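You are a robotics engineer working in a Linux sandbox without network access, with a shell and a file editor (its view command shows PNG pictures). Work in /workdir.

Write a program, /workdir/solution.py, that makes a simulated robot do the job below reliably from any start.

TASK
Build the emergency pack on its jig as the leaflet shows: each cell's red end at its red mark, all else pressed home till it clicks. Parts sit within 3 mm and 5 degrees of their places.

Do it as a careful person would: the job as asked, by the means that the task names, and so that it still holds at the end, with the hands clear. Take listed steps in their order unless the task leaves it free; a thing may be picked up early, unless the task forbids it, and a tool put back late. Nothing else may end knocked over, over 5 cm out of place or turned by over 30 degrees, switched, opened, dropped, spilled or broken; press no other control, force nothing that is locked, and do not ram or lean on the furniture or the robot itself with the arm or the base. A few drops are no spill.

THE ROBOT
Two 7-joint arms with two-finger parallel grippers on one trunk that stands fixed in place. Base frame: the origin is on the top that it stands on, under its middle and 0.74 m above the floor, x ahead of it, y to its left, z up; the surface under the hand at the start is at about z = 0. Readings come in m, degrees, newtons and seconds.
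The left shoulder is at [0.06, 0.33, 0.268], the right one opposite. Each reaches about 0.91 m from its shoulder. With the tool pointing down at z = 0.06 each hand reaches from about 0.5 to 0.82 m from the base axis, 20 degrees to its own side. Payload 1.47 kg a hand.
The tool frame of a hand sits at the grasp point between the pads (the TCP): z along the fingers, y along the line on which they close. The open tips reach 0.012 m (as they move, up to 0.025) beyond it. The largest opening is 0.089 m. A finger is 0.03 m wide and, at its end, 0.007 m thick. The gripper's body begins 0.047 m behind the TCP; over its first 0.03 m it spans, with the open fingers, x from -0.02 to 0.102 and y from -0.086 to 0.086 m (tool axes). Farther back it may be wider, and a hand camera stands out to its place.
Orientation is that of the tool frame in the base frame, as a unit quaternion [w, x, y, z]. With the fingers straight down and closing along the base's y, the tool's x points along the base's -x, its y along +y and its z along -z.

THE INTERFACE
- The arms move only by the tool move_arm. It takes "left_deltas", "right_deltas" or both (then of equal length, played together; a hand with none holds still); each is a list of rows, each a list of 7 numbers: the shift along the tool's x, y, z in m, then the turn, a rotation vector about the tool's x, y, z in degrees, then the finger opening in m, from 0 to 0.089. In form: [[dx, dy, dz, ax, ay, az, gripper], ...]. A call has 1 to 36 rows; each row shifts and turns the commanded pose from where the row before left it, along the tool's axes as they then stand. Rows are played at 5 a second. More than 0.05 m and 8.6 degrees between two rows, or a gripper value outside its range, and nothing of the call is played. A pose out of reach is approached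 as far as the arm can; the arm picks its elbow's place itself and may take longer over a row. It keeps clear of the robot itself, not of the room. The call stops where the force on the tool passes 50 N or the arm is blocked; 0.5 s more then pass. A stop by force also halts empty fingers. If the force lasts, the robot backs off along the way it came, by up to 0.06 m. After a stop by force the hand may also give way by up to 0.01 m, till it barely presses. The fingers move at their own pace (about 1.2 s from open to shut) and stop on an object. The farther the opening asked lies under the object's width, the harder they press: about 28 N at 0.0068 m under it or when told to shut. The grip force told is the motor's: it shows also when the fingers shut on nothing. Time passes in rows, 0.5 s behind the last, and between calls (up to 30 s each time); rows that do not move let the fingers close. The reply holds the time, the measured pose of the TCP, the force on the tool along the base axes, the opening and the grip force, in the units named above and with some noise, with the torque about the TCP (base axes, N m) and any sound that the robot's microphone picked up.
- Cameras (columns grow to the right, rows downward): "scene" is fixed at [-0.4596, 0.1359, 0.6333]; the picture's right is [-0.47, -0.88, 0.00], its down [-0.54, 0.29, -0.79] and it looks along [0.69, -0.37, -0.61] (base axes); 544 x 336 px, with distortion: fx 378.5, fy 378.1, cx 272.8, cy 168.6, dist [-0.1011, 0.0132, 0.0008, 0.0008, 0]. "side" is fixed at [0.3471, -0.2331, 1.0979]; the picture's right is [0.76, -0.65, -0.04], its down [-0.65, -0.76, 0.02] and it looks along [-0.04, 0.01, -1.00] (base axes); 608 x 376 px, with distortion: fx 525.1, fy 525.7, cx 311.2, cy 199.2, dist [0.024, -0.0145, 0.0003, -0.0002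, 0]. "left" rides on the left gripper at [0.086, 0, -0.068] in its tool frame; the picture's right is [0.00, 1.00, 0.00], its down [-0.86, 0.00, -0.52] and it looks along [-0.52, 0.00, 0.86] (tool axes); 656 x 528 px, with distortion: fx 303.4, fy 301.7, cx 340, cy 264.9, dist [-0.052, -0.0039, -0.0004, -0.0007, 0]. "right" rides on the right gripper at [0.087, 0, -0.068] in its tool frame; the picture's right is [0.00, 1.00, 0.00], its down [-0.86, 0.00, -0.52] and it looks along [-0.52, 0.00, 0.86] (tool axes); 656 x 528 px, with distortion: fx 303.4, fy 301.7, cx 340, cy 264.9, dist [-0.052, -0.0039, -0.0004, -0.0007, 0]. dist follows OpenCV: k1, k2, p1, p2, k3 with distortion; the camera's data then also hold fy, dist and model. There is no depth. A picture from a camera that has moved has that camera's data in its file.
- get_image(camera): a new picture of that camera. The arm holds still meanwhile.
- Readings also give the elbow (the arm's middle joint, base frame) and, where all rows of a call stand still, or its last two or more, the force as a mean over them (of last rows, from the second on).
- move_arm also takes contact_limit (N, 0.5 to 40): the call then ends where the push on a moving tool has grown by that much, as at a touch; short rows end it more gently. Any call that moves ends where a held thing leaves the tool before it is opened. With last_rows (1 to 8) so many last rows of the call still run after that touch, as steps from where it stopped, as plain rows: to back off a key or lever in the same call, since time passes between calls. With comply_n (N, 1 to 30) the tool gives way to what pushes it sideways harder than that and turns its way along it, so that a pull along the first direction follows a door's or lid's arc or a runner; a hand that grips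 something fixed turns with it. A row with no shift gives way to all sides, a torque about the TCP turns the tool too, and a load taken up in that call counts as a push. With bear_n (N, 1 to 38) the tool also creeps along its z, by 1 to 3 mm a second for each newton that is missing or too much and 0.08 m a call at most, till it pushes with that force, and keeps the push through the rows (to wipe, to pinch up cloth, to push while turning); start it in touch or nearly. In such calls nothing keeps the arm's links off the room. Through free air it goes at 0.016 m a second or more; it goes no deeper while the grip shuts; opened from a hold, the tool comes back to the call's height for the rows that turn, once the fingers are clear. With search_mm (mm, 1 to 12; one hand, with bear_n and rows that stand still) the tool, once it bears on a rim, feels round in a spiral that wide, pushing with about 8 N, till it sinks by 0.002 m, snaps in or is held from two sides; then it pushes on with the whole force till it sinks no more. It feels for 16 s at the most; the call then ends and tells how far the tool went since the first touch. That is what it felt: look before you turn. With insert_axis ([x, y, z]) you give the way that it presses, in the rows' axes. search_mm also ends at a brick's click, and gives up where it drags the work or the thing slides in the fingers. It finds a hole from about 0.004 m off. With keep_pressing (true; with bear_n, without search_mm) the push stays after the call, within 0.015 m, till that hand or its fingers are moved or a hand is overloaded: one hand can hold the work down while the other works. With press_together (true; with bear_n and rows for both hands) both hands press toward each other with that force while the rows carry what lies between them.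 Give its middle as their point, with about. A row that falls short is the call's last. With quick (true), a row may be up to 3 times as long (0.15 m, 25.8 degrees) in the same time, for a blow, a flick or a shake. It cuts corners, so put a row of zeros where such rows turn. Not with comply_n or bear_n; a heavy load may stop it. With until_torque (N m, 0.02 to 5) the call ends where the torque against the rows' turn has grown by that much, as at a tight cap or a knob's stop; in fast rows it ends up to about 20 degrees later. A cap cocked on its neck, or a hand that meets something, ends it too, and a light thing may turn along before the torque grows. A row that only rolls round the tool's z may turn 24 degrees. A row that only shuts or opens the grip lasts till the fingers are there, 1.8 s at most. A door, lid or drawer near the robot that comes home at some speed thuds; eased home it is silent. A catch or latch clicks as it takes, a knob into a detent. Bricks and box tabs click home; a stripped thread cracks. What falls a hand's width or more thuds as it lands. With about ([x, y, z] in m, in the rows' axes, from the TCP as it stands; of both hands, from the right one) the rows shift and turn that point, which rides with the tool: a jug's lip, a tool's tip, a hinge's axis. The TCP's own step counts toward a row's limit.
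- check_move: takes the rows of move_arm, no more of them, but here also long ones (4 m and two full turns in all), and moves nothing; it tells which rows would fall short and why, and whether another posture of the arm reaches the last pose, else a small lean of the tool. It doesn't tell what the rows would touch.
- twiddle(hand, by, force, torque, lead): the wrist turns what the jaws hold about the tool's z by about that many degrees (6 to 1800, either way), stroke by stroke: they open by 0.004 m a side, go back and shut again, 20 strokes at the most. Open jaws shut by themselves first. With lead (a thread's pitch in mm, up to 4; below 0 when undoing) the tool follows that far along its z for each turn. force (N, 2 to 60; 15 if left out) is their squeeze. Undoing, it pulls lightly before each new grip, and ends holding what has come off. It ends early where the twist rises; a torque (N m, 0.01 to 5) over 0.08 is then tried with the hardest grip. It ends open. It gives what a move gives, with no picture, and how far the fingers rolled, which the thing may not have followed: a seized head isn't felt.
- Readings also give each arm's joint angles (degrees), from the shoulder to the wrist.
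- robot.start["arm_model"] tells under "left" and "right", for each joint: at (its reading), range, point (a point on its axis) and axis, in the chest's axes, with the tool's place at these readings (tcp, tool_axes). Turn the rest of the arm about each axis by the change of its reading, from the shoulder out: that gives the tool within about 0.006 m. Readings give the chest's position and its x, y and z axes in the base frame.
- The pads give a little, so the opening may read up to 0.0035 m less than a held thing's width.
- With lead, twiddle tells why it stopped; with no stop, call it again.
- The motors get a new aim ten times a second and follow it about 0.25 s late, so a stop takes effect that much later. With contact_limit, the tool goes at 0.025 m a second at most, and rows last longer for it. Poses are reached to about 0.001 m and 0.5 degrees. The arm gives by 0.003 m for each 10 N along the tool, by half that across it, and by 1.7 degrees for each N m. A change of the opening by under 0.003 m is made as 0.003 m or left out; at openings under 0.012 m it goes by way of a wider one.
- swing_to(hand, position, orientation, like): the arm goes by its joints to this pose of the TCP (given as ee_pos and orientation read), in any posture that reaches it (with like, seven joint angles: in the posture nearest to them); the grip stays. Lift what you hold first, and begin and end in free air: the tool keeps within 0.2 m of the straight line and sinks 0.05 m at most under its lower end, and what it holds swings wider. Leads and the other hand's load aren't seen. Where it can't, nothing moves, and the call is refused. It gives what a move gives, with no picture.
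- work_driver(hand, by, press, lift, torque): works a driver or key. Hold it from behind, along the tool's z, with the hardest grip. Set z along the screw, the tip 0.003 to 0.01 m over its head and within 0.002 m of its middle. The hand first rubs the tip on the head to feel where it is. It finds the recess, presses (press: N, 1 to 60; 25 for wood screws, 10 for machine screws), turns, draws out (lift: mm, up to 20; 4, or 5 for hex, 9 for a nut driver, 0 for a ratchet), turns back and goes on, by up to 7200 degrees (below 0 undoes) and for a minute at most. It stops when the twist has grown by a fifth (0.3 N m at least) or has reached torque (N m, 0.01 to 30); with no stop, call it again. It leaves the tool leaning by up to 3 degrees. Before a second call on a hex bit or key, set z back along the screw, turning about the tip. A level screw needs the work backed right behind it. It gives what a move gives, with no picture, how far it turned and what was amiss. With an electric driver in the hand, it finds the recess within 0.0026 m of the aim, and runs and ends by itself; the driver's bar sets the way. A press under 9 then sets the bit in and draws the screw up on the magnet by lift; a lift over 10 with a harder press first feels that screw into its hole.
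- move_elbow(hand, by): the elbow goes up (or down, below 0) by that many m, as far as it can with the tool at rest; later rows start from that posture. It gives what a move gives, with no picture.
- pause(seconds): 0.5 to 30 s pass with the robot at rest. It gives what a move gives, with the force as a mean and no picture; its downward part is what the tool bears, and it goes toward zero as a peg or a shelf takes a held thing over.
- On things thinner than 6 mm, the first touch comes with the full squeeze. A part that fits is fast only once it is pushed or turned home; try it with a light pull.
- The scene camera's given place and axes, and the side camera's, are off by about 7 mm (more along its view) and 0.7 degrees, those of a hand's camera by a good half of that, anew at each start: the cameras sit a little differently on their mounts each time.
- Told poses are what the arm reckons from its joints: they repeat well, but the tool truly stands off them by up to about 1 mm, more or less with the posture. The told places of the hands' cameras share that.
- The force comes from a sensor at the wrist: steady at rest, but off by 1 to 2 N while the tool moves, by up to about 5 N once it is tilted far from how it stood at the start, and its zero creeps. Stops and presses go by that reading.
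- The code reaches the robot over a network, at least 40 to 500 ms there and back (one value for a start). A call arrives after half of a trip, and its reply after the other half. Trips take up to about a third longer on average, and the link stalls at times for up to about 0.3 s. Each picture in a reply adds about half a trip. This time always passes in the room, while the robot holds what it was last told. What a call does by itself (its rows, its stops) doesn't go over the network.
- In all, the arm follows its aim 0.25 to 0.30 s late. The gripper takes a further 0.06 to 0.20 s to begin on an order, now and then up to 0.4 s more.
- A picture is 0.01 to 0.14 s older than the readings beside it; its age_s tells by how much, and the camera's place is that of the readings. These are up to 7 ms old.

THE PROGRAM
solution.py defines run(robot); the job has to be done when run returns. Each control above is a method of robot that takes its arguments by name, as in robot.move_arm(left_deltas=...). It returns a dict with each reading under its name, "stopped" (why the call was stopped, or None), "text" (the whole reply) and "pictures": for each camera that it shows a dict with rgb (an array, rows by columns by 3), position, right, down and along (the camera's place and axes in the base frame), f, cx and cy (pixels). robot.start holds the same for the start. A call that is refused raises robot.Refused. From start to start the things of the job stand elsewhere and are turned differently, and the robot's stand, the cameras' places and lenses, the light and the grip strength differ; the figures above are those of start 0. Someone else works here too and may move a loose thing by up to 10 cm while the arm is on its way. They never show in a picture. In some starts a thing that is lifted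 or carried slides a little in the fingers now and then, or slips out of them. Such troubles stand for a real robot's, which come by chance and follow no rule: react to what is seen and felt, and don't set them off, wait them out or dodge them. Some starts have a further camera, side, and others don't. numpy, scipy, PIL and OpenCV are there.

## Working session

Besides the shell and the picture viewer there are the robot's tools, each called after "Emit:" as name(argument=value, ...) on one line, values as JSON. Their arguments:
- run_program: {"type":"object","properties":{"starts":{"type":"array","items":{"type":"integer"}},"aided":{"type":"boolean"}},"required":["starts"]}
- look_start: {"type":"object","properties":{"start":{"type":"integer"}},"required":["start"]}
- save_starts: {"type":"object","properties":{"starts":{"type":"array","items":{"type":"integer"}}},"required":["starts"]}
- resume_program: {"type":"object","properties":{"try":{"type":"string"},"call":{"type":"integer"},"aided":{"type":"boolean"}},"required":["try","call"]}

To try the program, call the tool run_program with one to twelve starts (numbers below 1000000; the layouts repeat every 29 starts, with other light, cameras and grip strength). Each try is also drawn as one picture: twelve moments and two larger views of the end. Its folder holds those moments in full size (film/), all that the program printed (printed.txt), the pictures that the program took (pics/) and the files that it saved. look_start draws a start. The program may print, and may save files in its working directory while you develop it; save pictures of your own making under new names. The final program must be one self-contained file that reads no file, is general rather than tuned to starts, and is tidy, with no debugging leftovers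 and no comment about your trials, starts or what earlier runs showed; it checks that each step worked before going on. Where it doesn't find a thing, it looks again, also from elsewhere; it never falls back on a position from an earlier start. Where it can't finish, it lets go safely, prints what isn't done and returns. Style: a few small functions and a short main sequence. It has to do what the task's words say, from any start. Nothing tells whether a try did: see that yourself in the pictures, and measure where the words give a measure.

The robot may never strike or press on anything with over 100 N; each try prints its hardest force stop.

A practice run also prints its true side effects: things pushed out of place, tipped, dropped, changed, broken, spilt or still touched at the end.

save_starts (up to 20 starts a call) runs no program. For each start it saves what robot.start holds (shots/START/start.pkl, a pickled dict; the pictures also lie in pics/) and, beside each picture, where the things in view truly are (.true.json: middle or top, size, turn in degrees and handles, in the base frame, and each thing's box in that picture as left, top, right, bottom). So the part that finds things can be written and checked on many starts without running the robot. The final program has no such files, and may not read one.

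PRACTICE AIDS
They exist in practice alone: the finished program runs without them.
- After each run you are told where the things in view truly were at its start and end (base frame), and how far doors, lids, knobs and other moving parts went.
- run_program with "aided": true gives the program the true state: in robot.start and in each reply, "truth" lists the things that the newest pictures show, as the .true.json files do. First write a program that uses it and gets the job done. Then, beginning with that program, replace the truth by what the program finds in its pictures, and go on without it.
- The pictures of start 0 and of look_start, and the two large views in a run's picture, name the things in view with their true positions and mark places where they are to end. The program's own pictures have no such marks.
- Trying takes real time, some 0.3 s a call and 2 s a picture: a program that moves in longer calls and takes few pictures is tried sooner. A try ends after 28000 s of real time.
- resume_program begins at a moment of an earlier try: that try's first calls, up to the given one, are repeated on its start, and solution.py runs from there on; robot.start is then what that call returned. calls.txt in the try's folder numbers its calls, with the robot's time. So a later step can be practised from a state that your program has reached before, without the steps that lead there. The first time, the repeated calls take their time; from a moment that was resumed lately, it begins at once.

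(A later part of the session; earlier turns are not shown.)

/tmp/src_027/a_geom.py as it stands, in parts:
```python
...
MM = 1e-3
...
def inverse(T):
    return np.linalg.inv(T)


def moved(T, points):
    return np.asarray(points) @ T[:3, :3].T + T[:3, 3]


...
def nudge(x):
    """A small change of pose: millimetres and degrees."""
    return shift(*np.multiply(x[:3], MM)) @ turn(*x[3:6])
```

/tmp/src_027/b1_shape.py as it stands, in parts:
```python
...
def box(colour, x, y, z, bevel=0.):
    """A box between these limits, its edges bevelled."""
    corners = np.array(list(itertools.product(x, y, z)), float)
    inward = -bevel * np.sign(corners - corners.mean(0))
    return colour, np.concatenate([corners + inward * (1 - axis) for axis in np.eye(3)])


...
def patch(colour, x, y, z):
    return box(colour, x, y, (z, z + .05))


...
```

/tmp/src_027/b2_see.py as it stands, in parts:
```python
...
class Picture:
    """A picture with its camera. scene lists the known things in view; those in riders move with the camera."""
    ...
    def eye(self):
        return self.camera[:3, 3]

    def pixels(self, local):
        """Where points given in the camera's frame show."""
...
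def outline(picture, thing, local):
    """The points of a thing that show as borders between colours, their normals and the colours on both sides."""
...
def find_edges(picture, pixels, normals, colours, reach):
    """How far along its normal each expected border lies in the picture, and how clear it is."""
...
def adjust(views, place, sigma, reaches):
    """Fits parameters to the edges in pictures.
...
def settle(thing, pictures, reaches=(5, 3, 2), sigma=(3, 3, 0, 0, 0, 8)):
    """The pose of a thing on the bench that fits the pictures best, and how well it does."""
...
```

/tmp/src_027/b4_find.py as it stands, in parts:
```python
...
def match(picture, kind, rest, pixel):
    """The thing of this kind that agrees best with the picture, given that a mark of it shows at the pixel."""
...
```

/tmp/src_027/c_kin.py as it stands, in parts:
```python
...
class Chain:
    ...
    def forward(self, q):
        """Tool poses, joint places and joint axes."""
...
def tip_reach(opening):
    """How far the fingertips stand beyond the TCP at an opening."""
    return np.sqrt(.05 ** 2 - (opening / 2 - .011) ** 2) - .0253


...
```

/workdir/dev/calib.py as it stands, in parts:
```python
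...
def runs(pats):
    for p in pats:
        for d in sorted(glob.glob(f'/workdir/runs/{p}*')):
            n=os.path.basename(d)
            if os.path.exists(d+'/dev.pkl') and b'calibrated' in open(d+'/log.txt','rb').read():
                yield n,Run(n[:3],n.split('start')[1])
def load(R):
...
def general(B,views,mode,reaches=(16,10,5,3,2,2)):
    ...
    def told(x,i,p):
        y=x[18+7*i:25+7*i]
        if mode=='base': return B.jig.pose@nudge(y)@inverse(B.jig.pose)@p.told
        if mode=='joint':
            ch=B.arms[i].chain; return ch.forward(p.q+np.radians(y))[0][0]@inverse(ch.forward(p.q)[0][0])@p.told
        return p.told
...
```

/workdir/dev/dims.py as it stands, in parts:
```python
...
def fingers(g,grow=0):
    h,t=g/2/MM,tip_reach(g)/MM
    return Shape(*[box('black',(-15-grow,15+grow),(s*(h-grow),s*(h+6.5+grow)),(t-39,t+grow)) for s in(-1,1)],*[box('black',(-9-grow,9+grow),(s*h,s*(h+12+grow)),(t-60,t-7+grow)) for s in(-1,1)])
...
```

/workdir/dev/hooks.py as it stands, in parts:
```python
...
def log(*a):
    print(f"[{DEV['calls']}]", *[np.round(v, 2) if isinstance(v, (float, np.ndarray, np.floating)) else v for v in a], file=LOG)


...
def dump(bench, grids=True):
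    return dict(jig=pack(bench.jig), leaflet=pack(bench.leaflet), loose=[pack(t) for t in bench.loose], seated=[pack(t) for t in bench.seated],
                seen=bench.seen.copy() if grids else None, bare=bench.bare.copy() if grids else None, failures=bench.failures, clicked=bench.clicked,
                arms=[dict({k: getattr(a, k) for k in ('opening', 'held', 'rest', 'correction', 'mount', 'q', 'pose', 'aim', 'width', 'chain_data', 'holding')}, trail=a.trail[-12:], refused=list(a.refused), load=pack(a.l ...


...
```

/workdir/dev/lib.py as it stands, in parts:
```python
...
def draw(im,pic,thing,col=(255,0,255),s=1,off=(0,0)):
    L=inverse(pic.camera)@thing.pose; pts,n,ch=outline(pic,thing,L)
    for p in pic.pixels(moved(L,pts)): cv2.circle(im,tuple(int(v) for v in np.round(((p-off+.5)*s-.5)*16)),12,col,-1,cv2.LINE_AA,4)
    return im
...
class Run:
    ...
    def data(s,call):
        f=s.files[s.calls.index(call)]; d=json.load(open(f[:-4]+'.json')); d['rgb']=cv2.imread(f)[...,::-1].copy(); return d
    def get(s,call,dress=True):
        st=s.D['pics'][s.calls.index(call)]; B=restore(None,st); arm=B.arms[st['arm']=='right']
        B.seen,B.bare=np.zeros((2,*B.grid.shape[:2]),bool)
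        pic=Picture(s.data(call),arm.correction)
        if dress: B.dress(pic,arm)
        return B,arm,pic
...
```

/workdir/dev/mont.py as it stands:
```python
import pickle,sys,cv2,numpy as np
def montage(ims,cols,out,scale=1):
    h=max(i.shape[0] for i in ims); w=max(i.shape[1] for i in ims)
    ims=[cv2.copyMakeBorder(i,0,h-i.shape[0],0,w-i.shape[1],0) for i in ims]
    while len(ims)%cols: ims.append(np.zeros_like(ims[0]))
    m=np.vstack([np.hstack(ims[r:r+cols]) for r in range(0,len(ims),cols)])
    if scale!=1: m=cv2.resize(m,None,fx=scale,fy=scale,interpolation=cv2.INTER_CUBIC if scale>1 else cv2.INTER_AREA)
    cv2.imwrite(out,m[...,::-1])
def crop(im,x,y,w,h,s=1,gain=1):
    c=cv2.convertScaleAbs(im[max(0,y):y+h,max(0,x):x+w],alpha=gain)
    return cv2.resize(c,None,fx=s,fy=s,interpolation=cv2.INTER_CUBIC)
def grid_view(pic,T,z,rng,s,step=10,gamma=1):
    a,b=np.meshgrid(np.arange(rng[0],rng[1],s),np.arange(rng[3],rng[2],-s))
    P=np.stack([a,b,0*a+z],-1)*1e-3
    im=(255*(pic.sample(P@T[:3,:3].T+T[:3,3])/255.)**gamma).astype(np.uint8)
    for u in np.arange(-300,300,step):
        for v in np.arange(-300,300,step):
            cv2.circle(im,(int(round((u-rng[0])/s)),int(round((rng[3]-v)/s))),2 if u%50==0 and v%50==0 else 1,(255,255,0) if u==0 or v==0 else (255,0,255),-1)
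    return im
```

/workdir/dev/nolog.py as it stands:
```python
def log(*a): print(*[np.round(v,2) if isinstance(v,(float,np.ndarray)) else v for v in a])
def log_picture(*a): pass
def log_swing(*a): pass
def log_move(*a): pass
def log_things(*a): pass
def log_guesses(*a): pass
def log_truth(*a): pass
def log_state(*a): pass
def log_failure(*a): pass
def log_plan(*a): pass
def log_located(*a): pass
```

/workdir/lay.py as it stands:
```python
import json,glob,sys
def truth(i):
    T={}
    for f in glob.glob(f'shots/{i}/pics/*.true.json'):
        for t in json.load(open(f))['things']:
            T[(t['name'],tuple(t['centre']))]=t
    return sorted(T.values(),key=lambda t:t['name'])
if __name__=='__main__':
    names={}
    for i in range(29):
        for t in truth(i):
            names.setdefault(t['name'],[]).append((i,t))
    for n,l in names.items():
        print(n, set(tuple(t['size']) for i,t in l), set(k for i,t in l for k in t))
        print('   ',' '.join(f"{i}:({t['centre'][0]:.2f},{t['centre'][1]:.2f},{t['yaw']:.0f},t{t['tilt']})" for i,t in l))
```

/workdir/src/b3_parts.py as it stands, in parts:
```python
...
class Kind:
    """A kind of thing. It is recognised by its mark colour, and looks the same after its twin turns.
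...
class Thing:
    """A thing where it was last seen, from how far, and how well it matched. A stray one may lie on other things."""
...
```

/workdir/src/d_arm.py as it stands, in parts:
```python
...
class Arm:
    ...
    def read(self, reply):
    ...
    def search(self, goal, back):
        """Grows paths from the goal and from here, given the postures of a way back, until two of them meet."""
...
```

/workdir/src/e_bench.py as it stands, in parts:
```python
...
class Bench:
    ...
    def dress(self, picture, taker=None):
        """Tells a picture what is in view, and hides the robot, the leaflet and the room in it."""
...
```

```bash
cd /workdir && cat > dev/caleval.py <<'E'
from calib import *
import re
def nums(s): return [float(v) for v in re.findall(r'-?\d+\.?\d*(?:e-?\d+)?',s)]
def overs(R):
    L=open(R.dir+'/log.txt',errors='ignore').read().split('\n'); out=[]
    for i,l in enumerate(L):
        m=re.match(r'\[(\d+)\] over (.*?) \[',l)
        if m and 'truth' in L[i+2]:
            c=int(m[1]); B,arm,pic=R.get(c)
            t=min((t for t in B.loose if t.kind.name==m[2]),key=lambda t:np.linalg.norm(t.middle-arm.pose[:3,3]))
            if t.stray: continue
            t.pose=settle(t,[pic],(10,5,3,2),(3,3,0,0,0,8*(len(t.kind.twins)<12)))[0]
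            true=t.middle+np.array(nums(re.search(r'truth.*?\[(.*?)\]',L[i+2])[1]))*1e-3
            pic.q=arm.q; out.append((c,int(arm.name=='right'),pic,t,true,arm))
    return out
if __name__=='__main__':
  tot=collections.defaultdict(list)
  for n,R in runs(sys.argv[1:]):
    B,views=load(R); O=overs(R); line=n
    for mode in ('','base','joint','jointmount'):
        if mode!='jointmount': x,s,each=general(B,views,mode)
        E=[]
        for c,i,p,t,true,arm in O:
            y=x[18+7*i:25+7*i]; ch=B.arms[i].chain
            K=B.jig.pose@nudge(y)@inverse(B.jig.pose) if mode=='base' else ch.forward(p.q+np.radians(y))[0][0]@inverse(ch.forward(p.q)[0][0]) if mode=='joint' else np.eye(4)
            p.camera=K@p.told@nudge(x[6+6*i:])
            pose=settle(t,[p],(16,10,5,3,2),(3,3,0,0,0,8*(len(t.kind.twins)<12)))[0]
            E.append((true-moved(pose,t.kind.shape.middle))[:2]*1e3)
        E=np.array(E); tot[mode].append(E); line+=f' | {mode} s {s:.2f} mean {E.mean(0)} rms {np.sqrt((E**2).sum(1).mean()):.2f} sd {np.linalg.norm(E.std(0)):.2f}'
    print(line,flush=True)
  for m,E in tot.items(): print(m,np.sqrt((np.concatenate(E)**2).sum(1).mean()))
E
(OMP_NUM_THREADS=1 python3 dev/caleval.py 030 > /tmp/e1 2>&1 & OMP_NUM_THREADS=1 python3 dev/caleval.py 027 > /tmp/e2 2>&1; wait; cat /tmp/e1 /tmp/e2); cat src/c_kin.py | head -75
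```

```text
030_start13 |  s 0.83 mean [-0.43  0.41] rms 1.43 sd 1.30 | base s 0.86 mean [-0.22  0.41] rms 1.17 sd 1.07 | joint s 0.89 mean [-0.02 -0.62] rms 1.33 sd 1.17 | jointmount s 0.89 mean [-0.69  0.41] rms 2.15 sd 1.99
030_start16 |  s 0.91 mean [-0.17 -0.2 ] rms 0.70 sd 0.65 | base s 0.95 mean [-0.13 -0.31] rms 0.91 sd 0.85 | joint s 0.96 mean [ 0.05 -0.15] rms 0.69 sd 0.67 | jointmount s 0.96 mean [-0.11 -0.23] rms 0.71 sd 0.66
030_start17 |  s 0.94 mean [0.13 0.55] rms 1.11 sd 0.96 | base s 0.95 mean [0.32 0.6 ] rms 1.28 sd 1.08 | joint s 0.96 mean [-0.17  0.3 ] rms 0.99 sd 0.93 | jointmount s 0.96 mean [0.24 0.57] rms 1.12 sd 0.94
030_start18 |  s 0.90 mean [0.01 0.23] rms 0.91 sd 0.88 | base s 0.92 mean [0.01 0.24] rms 0.78 sd 0.74 | joint s 0.94 mean [ 0.15 -0.13] rms 0.97 sd 0.95 | jointmount s 0.94 mean [0.08 0.33] rms 0.93 sd 0.87
030_start3 |  s 0.83 mean [ 0.12 -0.18] rms 0.87 sd 0.85 | base s 0.92 mean [0.03 0.02] rms 0.75 sd 0.75 | joint s 0.95 mean [-0.04 -0.43] rms 0.82 sd 0.70 | jointmount s 0.95 mean [0.2  0.01] rms 0.92 sd 0.90
030_start7 |  s 0.74 mean [-0.99 -0.12] rms 2.14 sd 1.89 | base s 0.92 mean [-0.56  0.02] rms 1.21 sd 1.07 | joint s 0.95 mean [0.34 0.03] rms 0.98 sd 0.92 | jointmount s 0.95 mean [-0.64  0.24] rms 1.85 sd 1.71
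 1.311129485435874
base 1.0495567464017816
joint 0.9949095766433658
jointmount 1.4180998280122938
027_start10 |  s 0.87 mean [-0.08  0.34] rms 1.00 sd 0.94 | base s 0.94 mean [-0.17  0.56] rms 0.99 sd 0.79 | joint s 0.95 mean [-0.44 -0.42] rms 1.16 sd 0.99 | jointmount s 0.95 mean [-0.01  0.47] rms 1.20 sd 1.11
027_start11 |  s 0.81 mean [0.04 0.35] rms 1.00 sd 0.93 | base s 0.90 mean [-0.07  0.66] rms 1.21 sd 1.02 | joint s 0.92 mean [ 0.15 -0.18] rms 0.98 sd 0.95 | jointmount s 0.92 mean [-0.08  0.4 ] rms 1.10 sd 1.02
027_start22 |  s 0.89 mean [-0.04 -0.09] rms 0.87 sd 0.87 | base s 0.93 mean [0.07 0.09] rms 1.08 sd 1.08 | joint s 0.95 mean [ 0.23 -0.4 ] rms 1.07 sd 0.97 | jointmount s 0.95 mean [ 0.1  -0.01] rms 0.80 sd 0.80
027_start28 |  s 0.91 mean [0.08 0.07] rms 0.85 sd 0.84 | base s 0.95 mean [ 0.06 -0.03] rms 0.81 sd 0.81 | joint s 0.96 mean [-0.1   0.27] rms 0.74 sd 0.68 | jointmount s 0.96 mean [ 0.14 -0.22] rms 0.72 sd 0.67
027_start5 |  s 0.92 mean [ 0.13 -0.2 ] rms 1.10 sd 1.07 | base s 0.94 mean [ 0.27 -0.33] rms 1.29 sd 1.22 | joint s 0.94 mean [ 0.26 -0.25] rms 1.02 sd 0.96 | jointmount s 0.94 mean [ 0.09 -0.27] rms 1.17 sd 1.13
027_start8 |  s 0.90 mean [-0.21 -0.2 ] rms 1.77 sd 1.74 | base s 0.91 mean [-0.12 -0.21] rms 1.90 sd 1.89 | joint s 0.92 mean [-0.53 -0.31] rms 2.04 sd 1.95 | jointmount s 0.92 mean [-0.12 -0.34] rms 2.24 sd 2.21
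 1.1204318165860463
base 1.2442182892984968
joint 1.2057318701458681
jointmount 1.274198801091863
# ---------------------------------------------------------------- kinematics and clearance

class Chain:
    """The kinematics of one arm, for many postures at once."""

    def __init__(self, model, chest):
        self.at, self.limits = np.radians(model['at']), np.radians(model['range'])
        self.points = np.array(model['point']) + chest
        self.axes = np.array(model['axis']) / np.linalg.norm(model['axis'], axis=1)[:, None]
        self.skews = np.array([np.cross(np.eye(3), a) for a in self.axes])
        self.tcp = np.array(model['tcp']) + chest
        self.tool = Rotation.from_matrix(np.transpose(model['tool_axes'])).as_matrix()
        self.foot, self.sense = self.points[0, :2], np.sign(self.axes[0, 2])

    def forward(self, q):
        """Tool poses, joint places and joint axes."""
        angles = np.atleast_2d(q) - self.at
        R, t, places, axes = np.eye(3), np.zeros((len(angles), 3)), [], []
        for a, point, axis, K in zip(angles.T[..., None, None], self.points, self.axes, self.skews):
            places.append(R @ point + t)
            R = R @ (np.eye(3) + np.sin(a) * K + (1 - np.cos(a)) * (K @ K))
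            axes.append(R @ axis)
            t = places[-1] - R @ point
        T = np.tile(np.eye(4), (len(angles), 1, 1))
        T[:, :3, :3], T[:, :3, 3] = R @ self.tool, R @ self.tcp + t
        return T, np.stack(places, 1), np.stack(axes, 1)

    def plain_posture(self, T):
        """A first guess for each pose, with the elbow up."""
        azimuth = np.arctan2(*(T[:, :2, 3] - .25 * T[:, :2, 2] - self.foot).T[::-1])
        roll = (np.arctan2(-T[:, 0, 1], T[:, 1, 1]) - azimuth) % (2 * np.pi) - np.pi
        q = np.tile(np.radians([0, 10, 0, 120, 0, 50, 0]), (len(T), 1))
        q[:, 0], q[:, 6] = self.sense * azimuth, -self.sense * roll
        return q

    def solve(self, T, near=None):
        """Joint angles for the poses T, and which of them are reached."""
        T = np.reshape(T, (-1, 4, 4))
        q = self.plain_posture(T) if near is None else np.zeros((len(T), 7)) + near
        for step in range(40 if near is None else 14):
            now, places, axes = self.forward(q)
            twist = Rotation.from_matrix(T[:, :3, :3] @ now[:, :3, :3].transpose(0, 2, 1)).as_rotvec()
            error = np.c_[T[:, :3, 3] - now[:, :3, 3], .2 * twist]
            J = np.concatenate([np.cross(axes, now[:, None, :3, 3] - places), .2 * axes], 2)
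            weight, aim = np.zeros_like(q), np.clip(q, -2.5, 2.5)
            if near is None and step < 32:
                weight[:, 2], aim[:, 2], weight[:, 6] = 1e-5, 0, 1e-4 * (abs(q[:, 6]) > 2.5)
            H = J @ J.transpose(0, 2, 1) + np.eye(7) * (weight[:, None] + (1e-3 if step < 6 else 3e-5))
            dq = np.linalg.solve(H, J @ error[..., None] + (weight * (aim - q))[..., None])[..., 0]
            dq /= np.maximum(1, abs(dq).max(1) / .3)[:, None]
            q = np.clip(q + dq, self.limits[:, 0] + .05, self.limits[:, 1] - .05)
        return q, np.linalg.norm(error, axis=1) < 3e-4

    def strain(self, q):
        """How awkward postures are: joints near their ends, a twisted or straight elbow, a reach behind the pole."""
        room = np.minimum(q - self.limits[:, 0], self.limits[:, 1] - q)
        wanted = np.radians([20, 20, 20, 12, 20, 20, 40])
        return (3 * (np.maximum(0, 1 - room / wanted) ** 2).sum(1) + q[:, 2] ** 2 + 2 * np.maximum(0, .8 - q[:, 3])
                + 4 * np.maximum(0, q[:, 0] - 1.7))


def tip_reach(opening):
    """How far the fingertips stand beyond the TCP at an opening."""
    return np.sqrt(.05 ** 2 - (opening / 2 - .011) ** 2) - .0253


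def hand_balls(opening):
    """The hand as balls (x, y, z, radius) in the tool frame."""
    half, tip = opening / 2 / MM, tip_reach(opening) / MM
    side = [(x, half + y, tip - z, 0) for x in (-15, 15) for y in (0, 6.5) for z in (0, 28)]
    side += [(x, half + 3.25, tip - 3.25, 3.25) for x in np.linspace(-11.75, 11.75, 6)]
    side += [(x, half + 3.25, tip - z, 3.25) for x in (-11.75, 11.75) for z in (8, 13, 18, 23)]
    side += [(x, half + 8, tip - z, 4) for x in (-5, 5) for z in (10, 17, 24)]
    side += [(0, half + 9, tip - 46, 15), (0, half + 24, tip - 60, 14), (0, 41 + .72 * half, -42 - .55 * half, 15),
             (0, 30, -66, 28), (0, 22, -100, 34), (-44, 7, -90, 17), (-44, 7, -107, 17)]
```

```bash
cd /workdir && sed -n 75,160p src/c_kin.py; sed -n 50,103p src/b1_shape.py; OMP_NUM_THREADS=1 ./r <<'E'
from calib import *
ims=[]
for n,R in runs(['030_start16','030_start17']):
    B,views=load(R); x,s,each=general(B,views,'joint')
    c=[c for c in R.calls if c>40 and R.get(c,False)[1].width>.088][1]
    B,arm,pic=R.get(c,False); i=int(arm.name=='right'); arm.correction=nudge(x[6+6*i:]); pic.camera=pic.told@arm.correction; B.dress(pic,arm)
    hand=list(pic.riders)[0]
    for x0 in (60,400):
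        im=cv2.resize((255*(pic.rgb[280:500,x0:x0+200].clip(0,255)/255)**.5).astype(np.uint8),None,fx=3,fy=3,interpolation=cv2.INTER_CUBIC)
        draw(im,pic,hand,(255,0,255),3,np.array([x0,280])); ims.append(im)
montage(ims[:2],2,'/workdir/view/a.png')
E
```

```text
             (0, 30, -66, 28), (0, 22, -100, 34), (-44, 7, -90, 17), (-44, 7, -107, 17)]
    middle = [(0, 0, -66, 27), (0, 0, -135, 44), (0, 10, -170, 47), (0, 0, -215, 44), (0, 0, -255, 44),
              (95, 0, -81, 20), (72, 0, -99, 10), (52, 0, -112, 10)]
    return np.array(side + [(x, -y, z, r) for x, y, z, r in side] + middle) * MM


@functools.cache
def hand_kind(millimetres):
    """The hand as its camera sees it: the pads exactly, the rest generously."""
    half, tip = millimetres / 2, tip_reach(millimetres * MM) / MM
    pad = [(x * side, half + y, tip - z) for side in (-1, 1) for y in (0, 6.5) for x, z in ((13, 0), (15, 2), (15, 39))]
    links = [(x * side, y, z) for side in (-1, 1) for x, y, z in (
        (9, half + 5, tip - 6), (9, half + 13, tip - 6), (17, half + 1, tip - 36), (17, half + 24, tip - 36),
        (17, half - 8, tip - 55), (22, 0, -50), (22, 62 + .72 * half, -45))]
    pieces = [(colour, np.multiply(points, (1, side, 1))) for colour, points in (('black', pad), ('hidden', links))
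              for side in (-1, 1)]
    return Kind('hand', 'black', [box('hidden', (-30, 34), (-70, 70), (-130, -44)), *pieces])


def arm_balls(places, axes):
    """The arm as balls, from its joint places and axes: (postures, balls, 4). The first five are its upper part."""
    shoulder, elbow, wrist = places[:, 1], places[:, 3], places[:, 5]
    upper, fore = places[:, 2] - shoulder, axes[:, 4] * ((elbow - wrist) * axes[:, 4]).sum(1, keepdims=True)
    aside = axes * np.sign(axes[0, 0, 2])  # the arms are mirror images of each other
    centres = [shoulder + s * upper + out * aside[:, 1] for s, out in ((0, .065), (.3, .06), (.3, 0), (.55, 0), (.8, 0))]
    centres += [elbow - out * aside[:, 3] for out in (0, .065)]
    centres += [wrist + s * fore - out * aside[:, 3] for s, out in ((.9, .065), (.85, 0), (.68, 0), (.51, 0))]
    centres += [wrist + s * fore - out * aside[:, 5] for s, out in ((.34, .015), (.17, .045), (0, .045), (0, 0))]
    return np.pad(np.stack(centres, 1), ((0, 0), (0, 0), (0, 1)), constant_values=.056)


Block = collections.namedtuple('Block', 'into half rounding middle extent')


def block(T, half, rounding=0.):
    """An obstacle: a box of these half sizes at T, grown by a radius."""
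    return Block(inverse(T), np.array(half, float), rounding, T[:3, 3], abs(T[:3, :3]) @ half + rounding)


TOP = block(shift(z=-1), (5, 5, 1))
CLUTTER = block(shift(z=-.975), (5, 5, 1))  # the layer in which a part may lie unseen


def balls_at(points):
    """Points as single balls without a radius."""
    return np.pad(np.reshape(points, (-1, 1, 3)), ((0, 0), (0, 0), (0, 1)))


def clearance(balls, blocks, ample=.04):
    """The least distance between the balls of each posture and the obstacles, as far as it is under ample."""
    least = np.full(len(balls), ample)
    low, high = (balls[..., :3] - balls[..., 3:]).min(1) - ample, (balls[..., :3] + balls[..., 3:]).max(1) + ample
    for into, half, rounding, middle, extent in blocks:
        near = ((low < middle + extent) & (high > middle - extent)).all(1)
        if near.any():
            d = abs(moved(into, balls[near, :, :3])) - half
            distance = np.linalg.norm(np.maximum(d, 0), axis=2) + np.minimum(d.max(2), 0)
            least[near] = np.minimum(least[near], (distance - balls[near, :, 3]).min(1) - rounding)
    return least


def blocked(eye, rays, blocks):
    """Which unit rays from a point meet an obstacle."""
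    met = np.zeros(len(rays), bool)
    for into, half, rounding, *_ in blocks:
        start, ways = moved(into, eye), rays @ into[:3, :3].T
        if half[:2].any():
            met |= crosses(start, ways, -half - .006, half + .006)
        else:
            passing = start[2] - ways[:, 2] * (ways[:, :2] @ start[:2]) / (1.000001 - ways[:, 2] ** 2)
            toward = np.clip(passing, -half[2], half[2])[:, None] * (0, 0, 1) - start
            met |= (ways * toward).sum(1) > np.sqrt(np.maximum((toward ** 2).sum(1) - (.85 * rounding) ** 2, 0))
    return met


def stand_blocks(feet):
    """The robot's fixed pieces: the camera pole and the feet of the arms."""
    blocks = [block(shift(z=.02), (0, 0, .02), .057), block(shift(-.02, 0, .1), (.085, .018, .005), .009),
              block(shift(-.077, 0, .1), (0, 0, 0), .043), block(shift(-.08, 0, .41) @ turn(y=-14), (0, 0, .32), .022)]
    for x, y in feet:
        blocks += [block(shift(x, y, .14), (0, 0, .14), .063), block(shift(x - .07, y, .04), (.02, .015, .01), .015)]
    return blocks


        self.low, self.high = self.corners.min(0), self.corners.max(0)
        self.middle, self.size = (self.low + self.high) / 2, self.high - self.low

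    def hit(self, pose, rays):
        """The depth and the piece that rays from the origin meet first; the shape is at pose."""
        eye, rays = inverse(pose)[:3, 3], rays @ pose[:3, :3]
        depth, piece = np.full(len(rays), np.inf), np.full(len(rays), -1)
        near = np.flatnonzero(crosses(eye, rays, self.low, self.high))
        with np.errstate(divide='ignore', invalid='ignore'):
            for index, planes in enumerate(self.planes if len(near) else []):
                slope = planes[:, :3] @ rays[near].T
                t = -(planes[:, :3] @ eye + planes[:, 3])[:, None] / slope
                enter, leave = np.where(slope < 0, t, 0).max(0), np.where(slope >= 0, t, np.inf).min(0)
                first = (enter < leave) & (enter > 0) & (enter < depth[near])
                depth[near[first]], piece[near[first]] = enter[first], index
        return depth, piece

    def edges(self):
        """Samples along all edges: their piece, place and direction, and the two faces that meet there."""
        samples = []
        for owner, hull in enumerate(self.hulls):
            for a, (corners, neighbours) in enumerate(zip(hull.simplices, hull.neighbors)):
                for k, b in enumerate(neighbours):
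                    if a < b and hull.equations[a, :3] @ hull.equations[b, :3] < .9999:
                        p, q = hull.points[np.delete(corners, k)]
                        length = np.linalg.norm(q - p)
                        count = int(min(length / MM + .6, 14 + length / MM / 4))
                        samples += [(owner, *(p + (q - p) * (n + .5) / count), *(q - p) / length,
                                     *hull.equations[[a, b]].ravel()) for n in range(count)]
        samples = np.array(samples)
        return samples[:, 0].astype(int), samples[:, 1:4], samples[:, 4:7], samples[:, 7:].reshape(-1, 2, 4)

    def skin(self):
        """Samples of the surface: their place, their outward direction times their area, and their colour."""
        scatter = self.middle + self.size * np.random.default_rng(0).uniform(-.48, .48, (1500, 3))
        samples = []
        for way in np.r_[np.eye(3), -np.eye(3)]:
            eye = self.middle + 20 * way
            depth, piece = self.hit(shift(*-eye), scatter - eye)
            for colour in np.unique(self.colours[piece[piece >= 0]]):
                found = np.flatnonzero((piece >= 0) & (self.colours[piece] == colour))
                area = len(found) / len(found[:20]) / abs(way @ self.size)
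                samples += [(*(eye + depth[i] * (scatter[i] - eye)), *way * area, colour) for i in found[:20]]
        samples = np.array(samples)
        return samples[:, :3], samples[:, 3:6], samples[:, 6].astype(int)

    def frame(self, margin=0., count=5):
        """Points along the edges of the box around the shape."""
        grid = np.array(list(itertools.product(np.linspace(-1, 1, count), repeat=3)))
        return self.middle + grid[(abs(grid) == 1).sum(1) > 1] * (self.size / 2 + margin)
```

View /workdir/view/a.png

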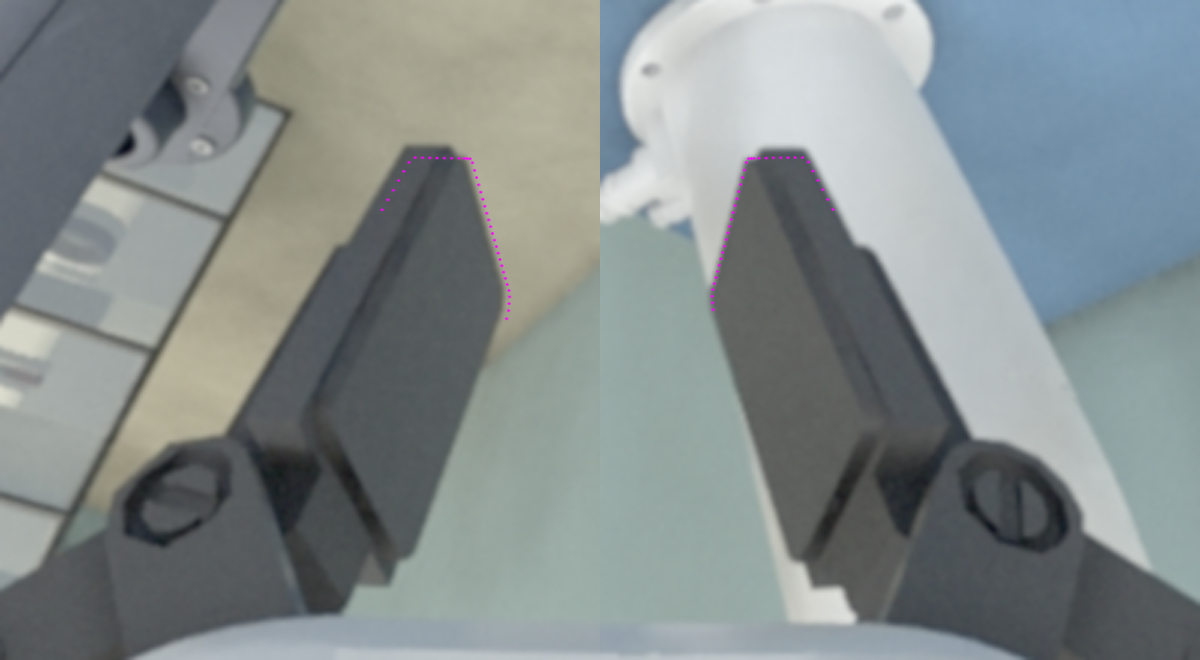

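```bash
cd /workdir && cat > dev/fing0.py <<'E'
from calib import *
out=[]
for n,R in runs(sys.argv[2:]):
    B,views=load(R); x,s,each=general(B,views,'joint')
    for i,name in enumerate(('left','right')):
        ps=[p for p in R.D['pics'] if p['arm']==name and p['arms'][i]['width']>.088]
        if len(ps)<9: continue
        ds=[R.data(p['call']) for p in ps[:40]]
        d=dict(ds[0]); d['rgb']=np.median([e['rgb'] for e in ds],0).astype(np.uint8)
        out.append(dict(n=n,arm=name,data=d,mount=B.arms[i].mount,x=x[6+6*i:12+6*i],w=np.mean([p['arms'][i]['width'] for p in ps])))
pickle.dump(out,open(sys.argv[1],'wb'))
E
(OMP_NUM_THREADS=1 python3 dev/fing0.py /tmp/f1.pkl 030 024_start0 024_start1 025 > /tmp/e1 2>&1 & OMP_NUM_THREADS=1 python3 dev/fing0.py /tmp/f2.pkl 027 026 024_start2 024_start6 024_start9 > /tmp/e2 2>&1; wait; cat /tmp/e1 /tmp/e2)
./r <<'E'
from lib import *
F=pickle.load(open('/tmp/f1.pkl','rb'))+pickle.load(open('/tmp/f2.pkl','rb')); pickle.dump(F,open('/workdir/dev/fingers.pkl','wb'))
print(len(F),np.round([f['w']*1e3 for f in F],2)); X=np.array([f['x'] for f in F]); print(X.mean(0),X.std(0))
print(np.round([f['mount'][:3,3]*1e3 for f in F[:6]],1))
f=F[2]
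ims=[cv2.resize((255*(f['data']['rgb'][290:510,x0:x0+150]/255)**.5).astype(np.uint8),None,fx=4,fy=4,interpolation=cv2.INTER_CUBIC) for x0 in (100,410)]
montage(ims,2,'/workdir/view/a.png')
E
```

```text
42 [88.8  88.67 88.73 88.74 88.73 88.87 88.76 88.79 88.89 88.8  88.73 88.78 88.53 88.56 88.79 88.8  88.68 88.68 88.65 88.65 88.66 88.66 88.74 88.77 88.71 88.8  88.7  88.69 88.68 88.7  88.73 88.68 88.65
 88.76 88.54 88.56 88.8  88.8  88.69 88.65 88.73 88.73]
[ 0.3604647  -0.23635823 -0.1996121   0.06235712  0.13504077  0.00653815] [2.71815267 2.1145804  5.40338095 0.30458215 0.30526622 0.25304535]
[[ 87.4  -0.3 -67.2]
 [ 85.7  -0.2 -67.1]
 [ 87.   -0.1 -66.2]
 [ 86.4  -0.2 -67.7]
 [ 87.2  -0.2 -66.4]
 [ 85.9  -0.6 -67.6]]
```

View /workdir/view/a.png

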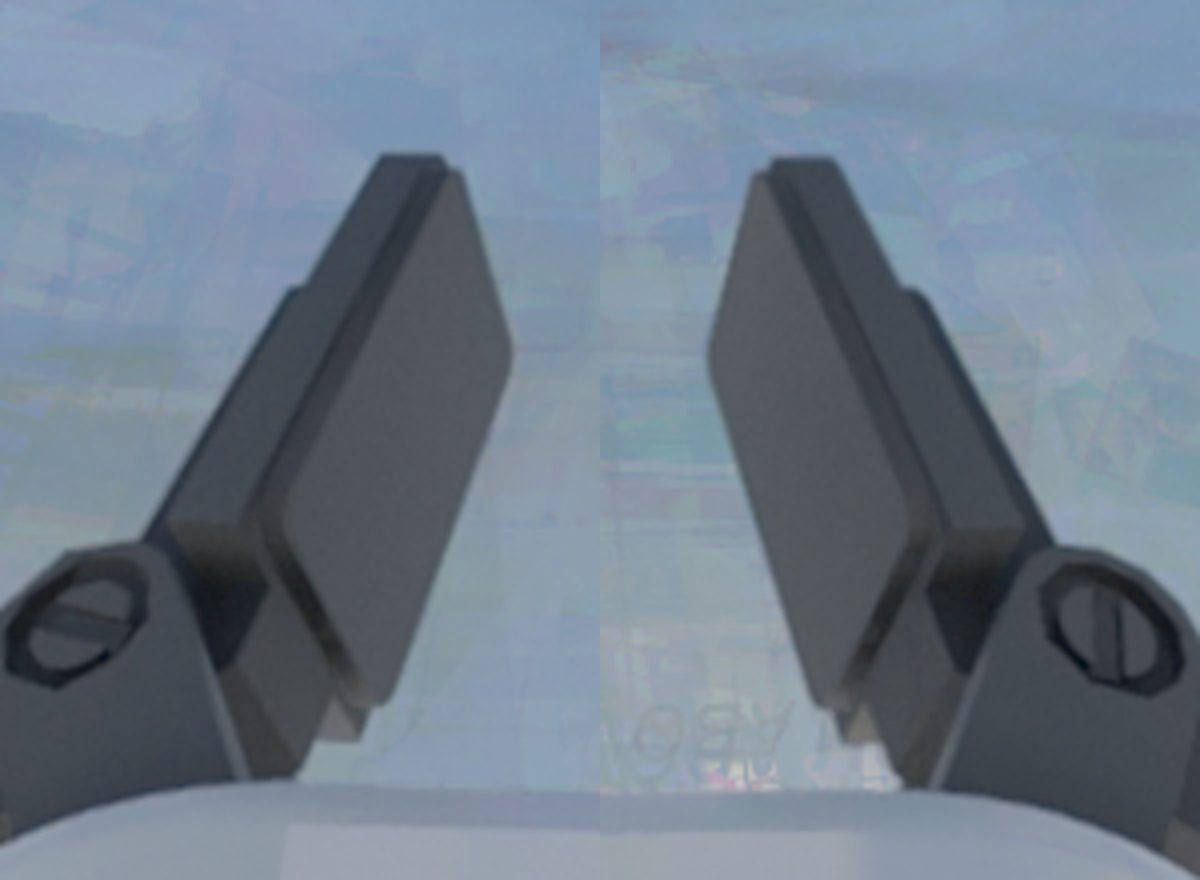

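```bash
cd /workdir && cat > dev/fing1.py <<'E'
from lib import *
np.set_printoptions(suppress=True,precision=2,linewidth=220)
F=pickle.load(open('/workdir/dev/fingers.pkl','rb'))
def fingers(p,w=88.7):
    q,e,f,b,s=p; half,tip=w/2,tip_reach(w*MM)/MM
    P=[patch('white',(-900,900),(-900,900),100),box('hidden',(-30,34),(-90,90),(-60,-32))]
    for side in (-1,1):
        P+=[box('black',(-b+1,15),(side*(half+2),side*(half+q)),(-40,tip+e)),box('black',(-b,12),(side*half,side*(half+3)),(-40,tip+f)),
            box('black',(-9,9),(side*(half+3),side*(half+s)),(-40,tip-7))]
    return Thing(Kind('fingers','black',P),np.eye(4))
for f in F:
    f['pic']=Picture(f['data']); f['L']=inverse(f['mount']@nudge(f['x']))
def resid(t,f,L,reach):
    pts,n,col=outline(f['pic'],t,L); px=f['pic'].pixels(moved(L,pts)); off,w=find_edges(f['pic'],px,n,col,reach); return pts,n,off,w
if __name__=='__main__':
  p=np.array([7,1,0,15,12.]); half=88.7/2; tip=tip_reach(.0887)/MM
  for it in range(5):
    t=fingers(p); G=collections.defaultdict(list); X=[]
    for f in F:
        x,s=adjust([(f['pic'],t)],lambda x:[f['L']@nudge(x)],(2,2,2,0,0,.3),(8,5,3,2)); X.append([*x,s]); L=f['L']@nudge(x)
        pts,n,off,w=resid(t,f,L,4)
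        # move found edge back through the jig-based mount
        px=f['pic'].pixels(moved(L,pts))+n*off[:,None]; d=((px-f['pic'].pixels(moved(f['L'],pts)))*n).sum(1)
        m=pts*1e3; ay=abs(m[:,1])-half
        for k,sel,dirn in (('q',(abs(ay-p[0])<.01)&(m[:,0]>14.9),1),('e',(abs(m[:,2]-tip-p[1])<.01)&(m[:,0]>14.9),2),('f',(abs(m[:,2]-tip-p[2])<.01)&(ay<.01)&(abs(m[:,0])<10),2),('b',(abs(m[:,0]+p[3])<.01)&(m[:,2]<tip-4)&(m[:,2]>tip-33),0),('s',(abs(ay-p[4])<.01)&(m[:,2]<tip-10)&(m[:,2]>tip-28),1)):
            sel=sel&(w>.3)
            if sel.any():
                v=np.zeros((sel.sum(),3)); v[:,dirn]=np.sign(m[sel,1]) if dirn==1 else -1 if dirn==0 else 1
                g=((f['pic'].pixels(moved(f['L'],pts[sel]+v*MM))-f['pic'].pixels(moved(f['L'],pts[sel])))*n[sel]).sum(1)
                G[k].append(np.mean([np.median((d[sel]/g)[np.sign(m[sel,1])==sd]) for sd in (-1,1)]))
    dp=np.array([np.nanmean(G[k]) for k in 'qefbs']); print(p,dp,np.array([np.nanstd(G[k]) for k in 'qefbs']),np.mean(X,0),np.std(X,0)); p=p+dp
  print(p,half,tip)
  f=F[2]; t=fingers(p); x,s=adjust([(f['pic'],t)],lambda x:[f['L']@nudge(x)],(2,2,2,0,0,.3),(8,5,3,2)); t.pose=f['pic'].camera@f['L']@nudge(x)
  ims=[draw(cv2.resize((255*(f['data']['rgb'][290:510,x0:x0+150]/255)**.5).astype(np.uint8),None,fx=3,fy=3,interpolation=cv2.INTER_CUBIC),f['pic'],t,(255,0,255),3,np.array([x0,290])) for x0 in (100,410)]
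  montage(ims,2,'/workdir/view/a.png')
E
OMP_NUM_THREADS=1 python3 dev/fing1.py 2>&1 | grep -v Warn | tail
```

```text
  return _methods._mean(a, axis=axis, dtype=dtype,
  ret = ret.dtype.type(ret / rcount)
[ 7.  1.  0. 15. 12.] [ 0.71 -1.5  -0.68 -0.75  1.16] [0.33 1.   0.48 0.42 0.33] [ 1.12  0.01 -0.66  0.    0.    0.01  0.75] [0.44 0.26 0.47 0.   0.   0.07 0.03]
[ 7.71 -0.5  -0.68 14.25 13.16] [-0.01 -0.11  0.01  0.01 -0.  ] [0.33 0.79 0.47 0.41 0.35] [-0.03  0.   -0.02  0.    0.    0.05  0.86] [0.44 0.26 0.47 0.   0.   0.09 0.01]
[ 7.7  -0.61 -0.67 14.26 13.15] [-0.  0.  0. -0. -0.] [0.33 0.79 0.47 0.42 0.35] [0.   0.01 0.   0.   0.   0.06 0.86] [0.44 0.27 0.47 0.   0.   0.09 0.01]
[ 7.7  -0.61 -0.67 14.26 13.15] [-0.  0. -0. -0. -0.] [0.33 0.79 0.47 0.41 0.35] [ 0.    0.01 -0.    0.    0.    0.06  0.86] [0.44 0.27 0.47 0.   0.   0.09 0.01]
[ 7.7  -0.61 -0.67 14.26 13.15] [ 0.  0. -0. -0.  0.] [0.33 0.79 0.47 0.42 0.35] [ 0.01  0.01 -0.    0.    0.    0.06  0.86] [0.44 0.27 0.47 0.   0.   0.09 0.01]
[ 7.7  -0.61 -0.67 14.26 13.15] 44.35 11.952885794257604
```

View /workdir/view/a.png

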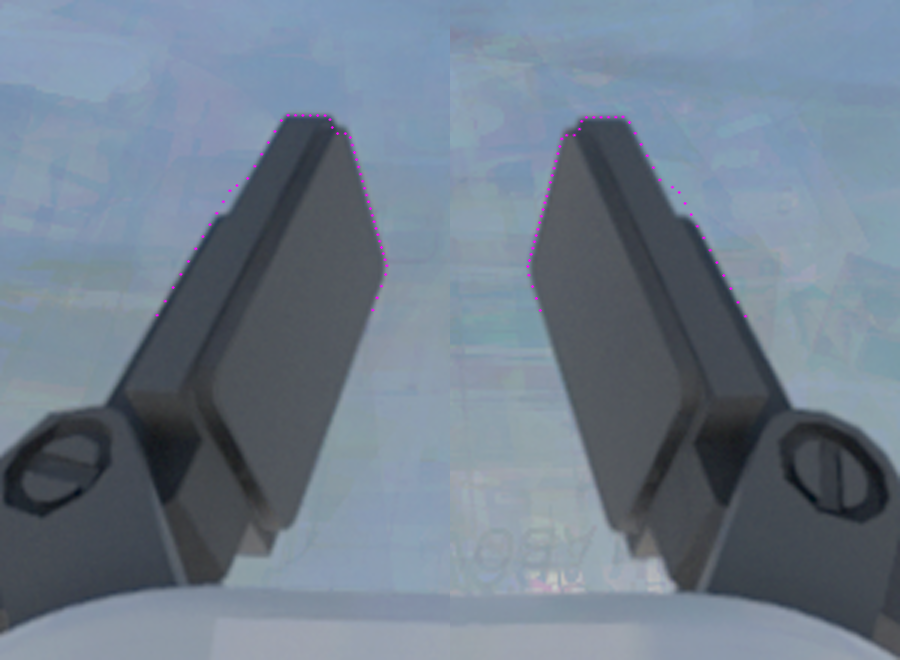

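```bash
cd /workdir && cat > dev/caleval2.py <<'E'
from caleval import *
FING=Thing(Kind('fingers','black',[patch('white',(-900,900),(-900,900),100),box('hidden',(-30,34),(-90,90),(-60,-32)),
   *[box('black',x,np.multiply(side,y),(-40,z)) for side in (-1,1) for x,y,z in (((-13,15),(46.4,52.05),11.35),((-14.25,12),(44.35,47),11.3),((-9,9),(47,57.5),0))]]),np.eye(4))
def general2(B,views,fv,sj,reaches=(16,10,5,3,2,2)):
    def K(x,i,q):
        ch=B.arms[i].chain; return ch.forward(q+np.radians(x[18+7*i:25+7*i]))[0][0]@inverse(ch.forward(q)[0][0])
    def sights(x): return [inverse(K(x,i,p.q)@p.told@nudge(x[6+6*i:]))@B.jig.pose@nudge(x) for i,p in views]+[inverse(B.arms[i].mount@nudge(x[6+6*i:])) for i,p in fv]
    x,s=adjust([(p,B.jig) for _,p in views]+[(p,FING) for _,p in fv],sights,(5,5,0,0,0,2,*2*(3,3,6,.35,.35,.35),*14*(sj,)),reaches)
    return x,s,K
if __name__=='__main__':
  tot=collections.defaultdict(list)
  for n,R in runs(sys.argv[1:]):
    B,views=load(R); O=overs(R); line=n; fv=[]
    for i in (0,1):
        ds=[R.data(c) for c,(j,_) in zip(R.calls,views) if j==i]; fv.append((i,Picture(dict(ds[0],rgb=np.median([d['rgb'] for d in ds],0).astype(np.uint8)))))
    for mode in ((0,0),(1,0),(0,.1),(1,.1),(1,.03),(1,.012)):
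        x,s,K=general2(B,views,fv*mode[0],mode[1]); E=[]
        if mode==(1,.1): xs=x[18:]
        for c,i,p,t,true,arm in O:
            p.camera=K(x,i,p.q)@p.told@nudge(x[6+6*i:])
            pose=settle(t,[p],(16,10,5,3,2),(3,3,0,0,0,8*(len(t.kind.twins)<12)))[0]
            E.append((true-moved(pose,t.kind.shape.middle))[:2]*1e3)
        E=np.clip(E,-3,3); tot[mode].append(E); line+=f' | s {s:.2f} rms {np.sqrt((E**2).sum(1).mean()):.2f}'
    print(line,xs,flush=True)
  for m,E in tot.items(): print(m,np.sqrt((np.concatenate(E)**2).sum(1).mean()))
E
(OMP_NUM_THREADS=1 python3 dev/caleval2.py 030 > /tmp/e1 2>&1 & OMP_NUM_THREADS=1 python3 dev/caleval2.py 027 > /tmp/e2 2>&1; wait; cat /tmp/e1 /tmp/e2)
```

```text
030_start13 | s 0.83 rms 1.41 | s 0.82 rms 1.38 | s 0.89 rms 1.33 | s 0.89 rms 1.08 | s 0.88 rms 1.00 | s 0.86 rms 1.11 [ 0.07 -0.13 -0.02  0.19 -0.07 -0.01  0.   -0.01  0.02  0.1  -0.11  0.04  0.02 -0.07]
030_start16 | s 0.91 rms 0.71 | s 0.88 rms 0.68 | s 0.96 rms 0.68 | s 0.94 rms 0.65 | s 0.93 rms 0.62 | s 0.92 rms 0.64 [ 0.05  0.01 -0.11  0.04  0.06  0.04 -0.01  0.14  0.06 -0.12  0.06  0.02 -0.05 -0.  ]
030_start17 | s 0.94 rms 1.11 | s 0.93 rms 1.04 | s 0.96 rms 0.98 | s 0.95 rms 0.88 | s 0.94 rms 0.89 | s 0.94 rms 0.98 [ 0.08  0.03 -0.15 -0.    0.03 -0.02  0.01  0.08  0.12 -0.08 -0.14  0.02  0.02 -0.01]
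030_start18 | s 0.90 rms 0.91 | s 0.90 rms 0.81 | s 0.94 rms 0.98 | s 0.93 rms 0.90 | s 0.92 rms 0.76 | s 0.91 rms 0.77 [ 0.09 -0.03 -0.1   0.04 -0.08 -0.    0.02  0.07  0.16 -0.   -0.11  0.06  0.01  0.  ]
030_start3 | s 0.83 rms 0.87 | s 0.80 rms 1.01 | s 0.95 rms 0.82 | s 0.93 rms 0.95 | s 0.93 rms 0.89 | s 0.92 rms 0.82 [-0.04 -0.07 -0.05 -0.   -0.13 -0.06  0.04  0.04 -0.04 -0.02 -0.02  0.06 -0.02 -0.03]
030_start7 | s 0.74 rms 2.07 | s 0.71 rms 1.47 | s 0.95 rms 0.98 | s 0.94 rms 0.82 | s 0.93 rms 0.86 | s 0.91 rms 0.97 [ 0.1  -0.04 -0.12  0.06 -0.03 -0.04 -0.    0.18 -0.04 -0.04  0.13 -0.07  0.04 -0.03]
(0, 0) 1.2878345289534445
(1, 0) 1.1206887829139494
(0, 0.1) 0.9926459933460937
(1, 0.1) 0.8932263851240436
(1, 0.03) 0.8518049569743766
(1, 0.012) 0.9054892874350673
027_start10 | s 0.87 rms 1.01 | s 0.87 rms 1.08 | s 0.94 rms 1.15 | s 0.93 rms 1.12 | s 0.93 rms 0.98 | s 0.91 rms 1.11 [-0.06 -0.12 -0.07  0.03 -0.09  0.    0.03 -0.02  0.07  0.02 -0.1   0.16 -0.05 -0.03]
027_start11 | s 0.81 rms 1.00 | s 0.80 rms 0.96 | s 0.92 rms 0.97 | s 0.91 rms 1.04 | s 0.90 rms 0.96 | s 0.89 rms 0.93 [-0.07  0.03  0.04  0.12  0.05  0.01 -0.   -0.16 -0.02  0.13 -0.04  0.07  0.02 -0.01]
027_start22 | s 0.89 rms 0.88 | s 0.89 rms 0.74 | s 0.95 rms 1.05 | s 0.94 rms 0.87 | s 0.93 rms 0.78 | s 0.93 rms 0.80 [-0.01 -0.09 -0.03  0.1   0.02 -0.04  0.01 -0.    0.16  0.02 -0.14 -0.04 -0.02  0.02]
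027_start28 | s 0.91 rms 0.86 | s 0.90 rms 0.90 | s 0.96 rms 0.77 | s 0.95 rms 0.98 | s 0.94 rms 0.87 | s 0.93 rms 0.84 [-0.08 -0.06  0.09  0.01  0.03 -0.13  0.03 -0.12 -0.02  0.06 -0.03 -0.03  0.03  0.09]
027_start5 | s 0.92 rms 1.09 | s 0.92 rms 0.86 | s 0.94 rms 1.02 | s 0.94 rms 0.96 | s 0.94 rms 0.86 | s 0.93 rms 0.82 [ 0.05  0.03 -0.07 -0.06  0.04  0.13 -0.05  0.06  0.03 -0.02 -0.05 -0.05  0.01  0.01]
027_start8 | s 0.90 rms 1.21 | s 0.88 rms 1.10 | s 0.92 rms 1.12 | s 0.91 rms 1.08 | s 0.91 rms 1.03 | s 0.90 rms 1.03 [ 0.01 -0.04 -0.09  0.06  0.09 -0.07 -0.01  0.02  0.06 -0.13 -0.01  0.04 -0.08  0.02]
(0, 0) 1.0106516846434026
(1, 0) 0.9550814631096712
(0, 0.1) 1.015213338321931
(1, 0.1) 1.0176351060266773
(1, 0.03) 0.9242071138463676
(1, 0.012) 0.9342870443363103
```

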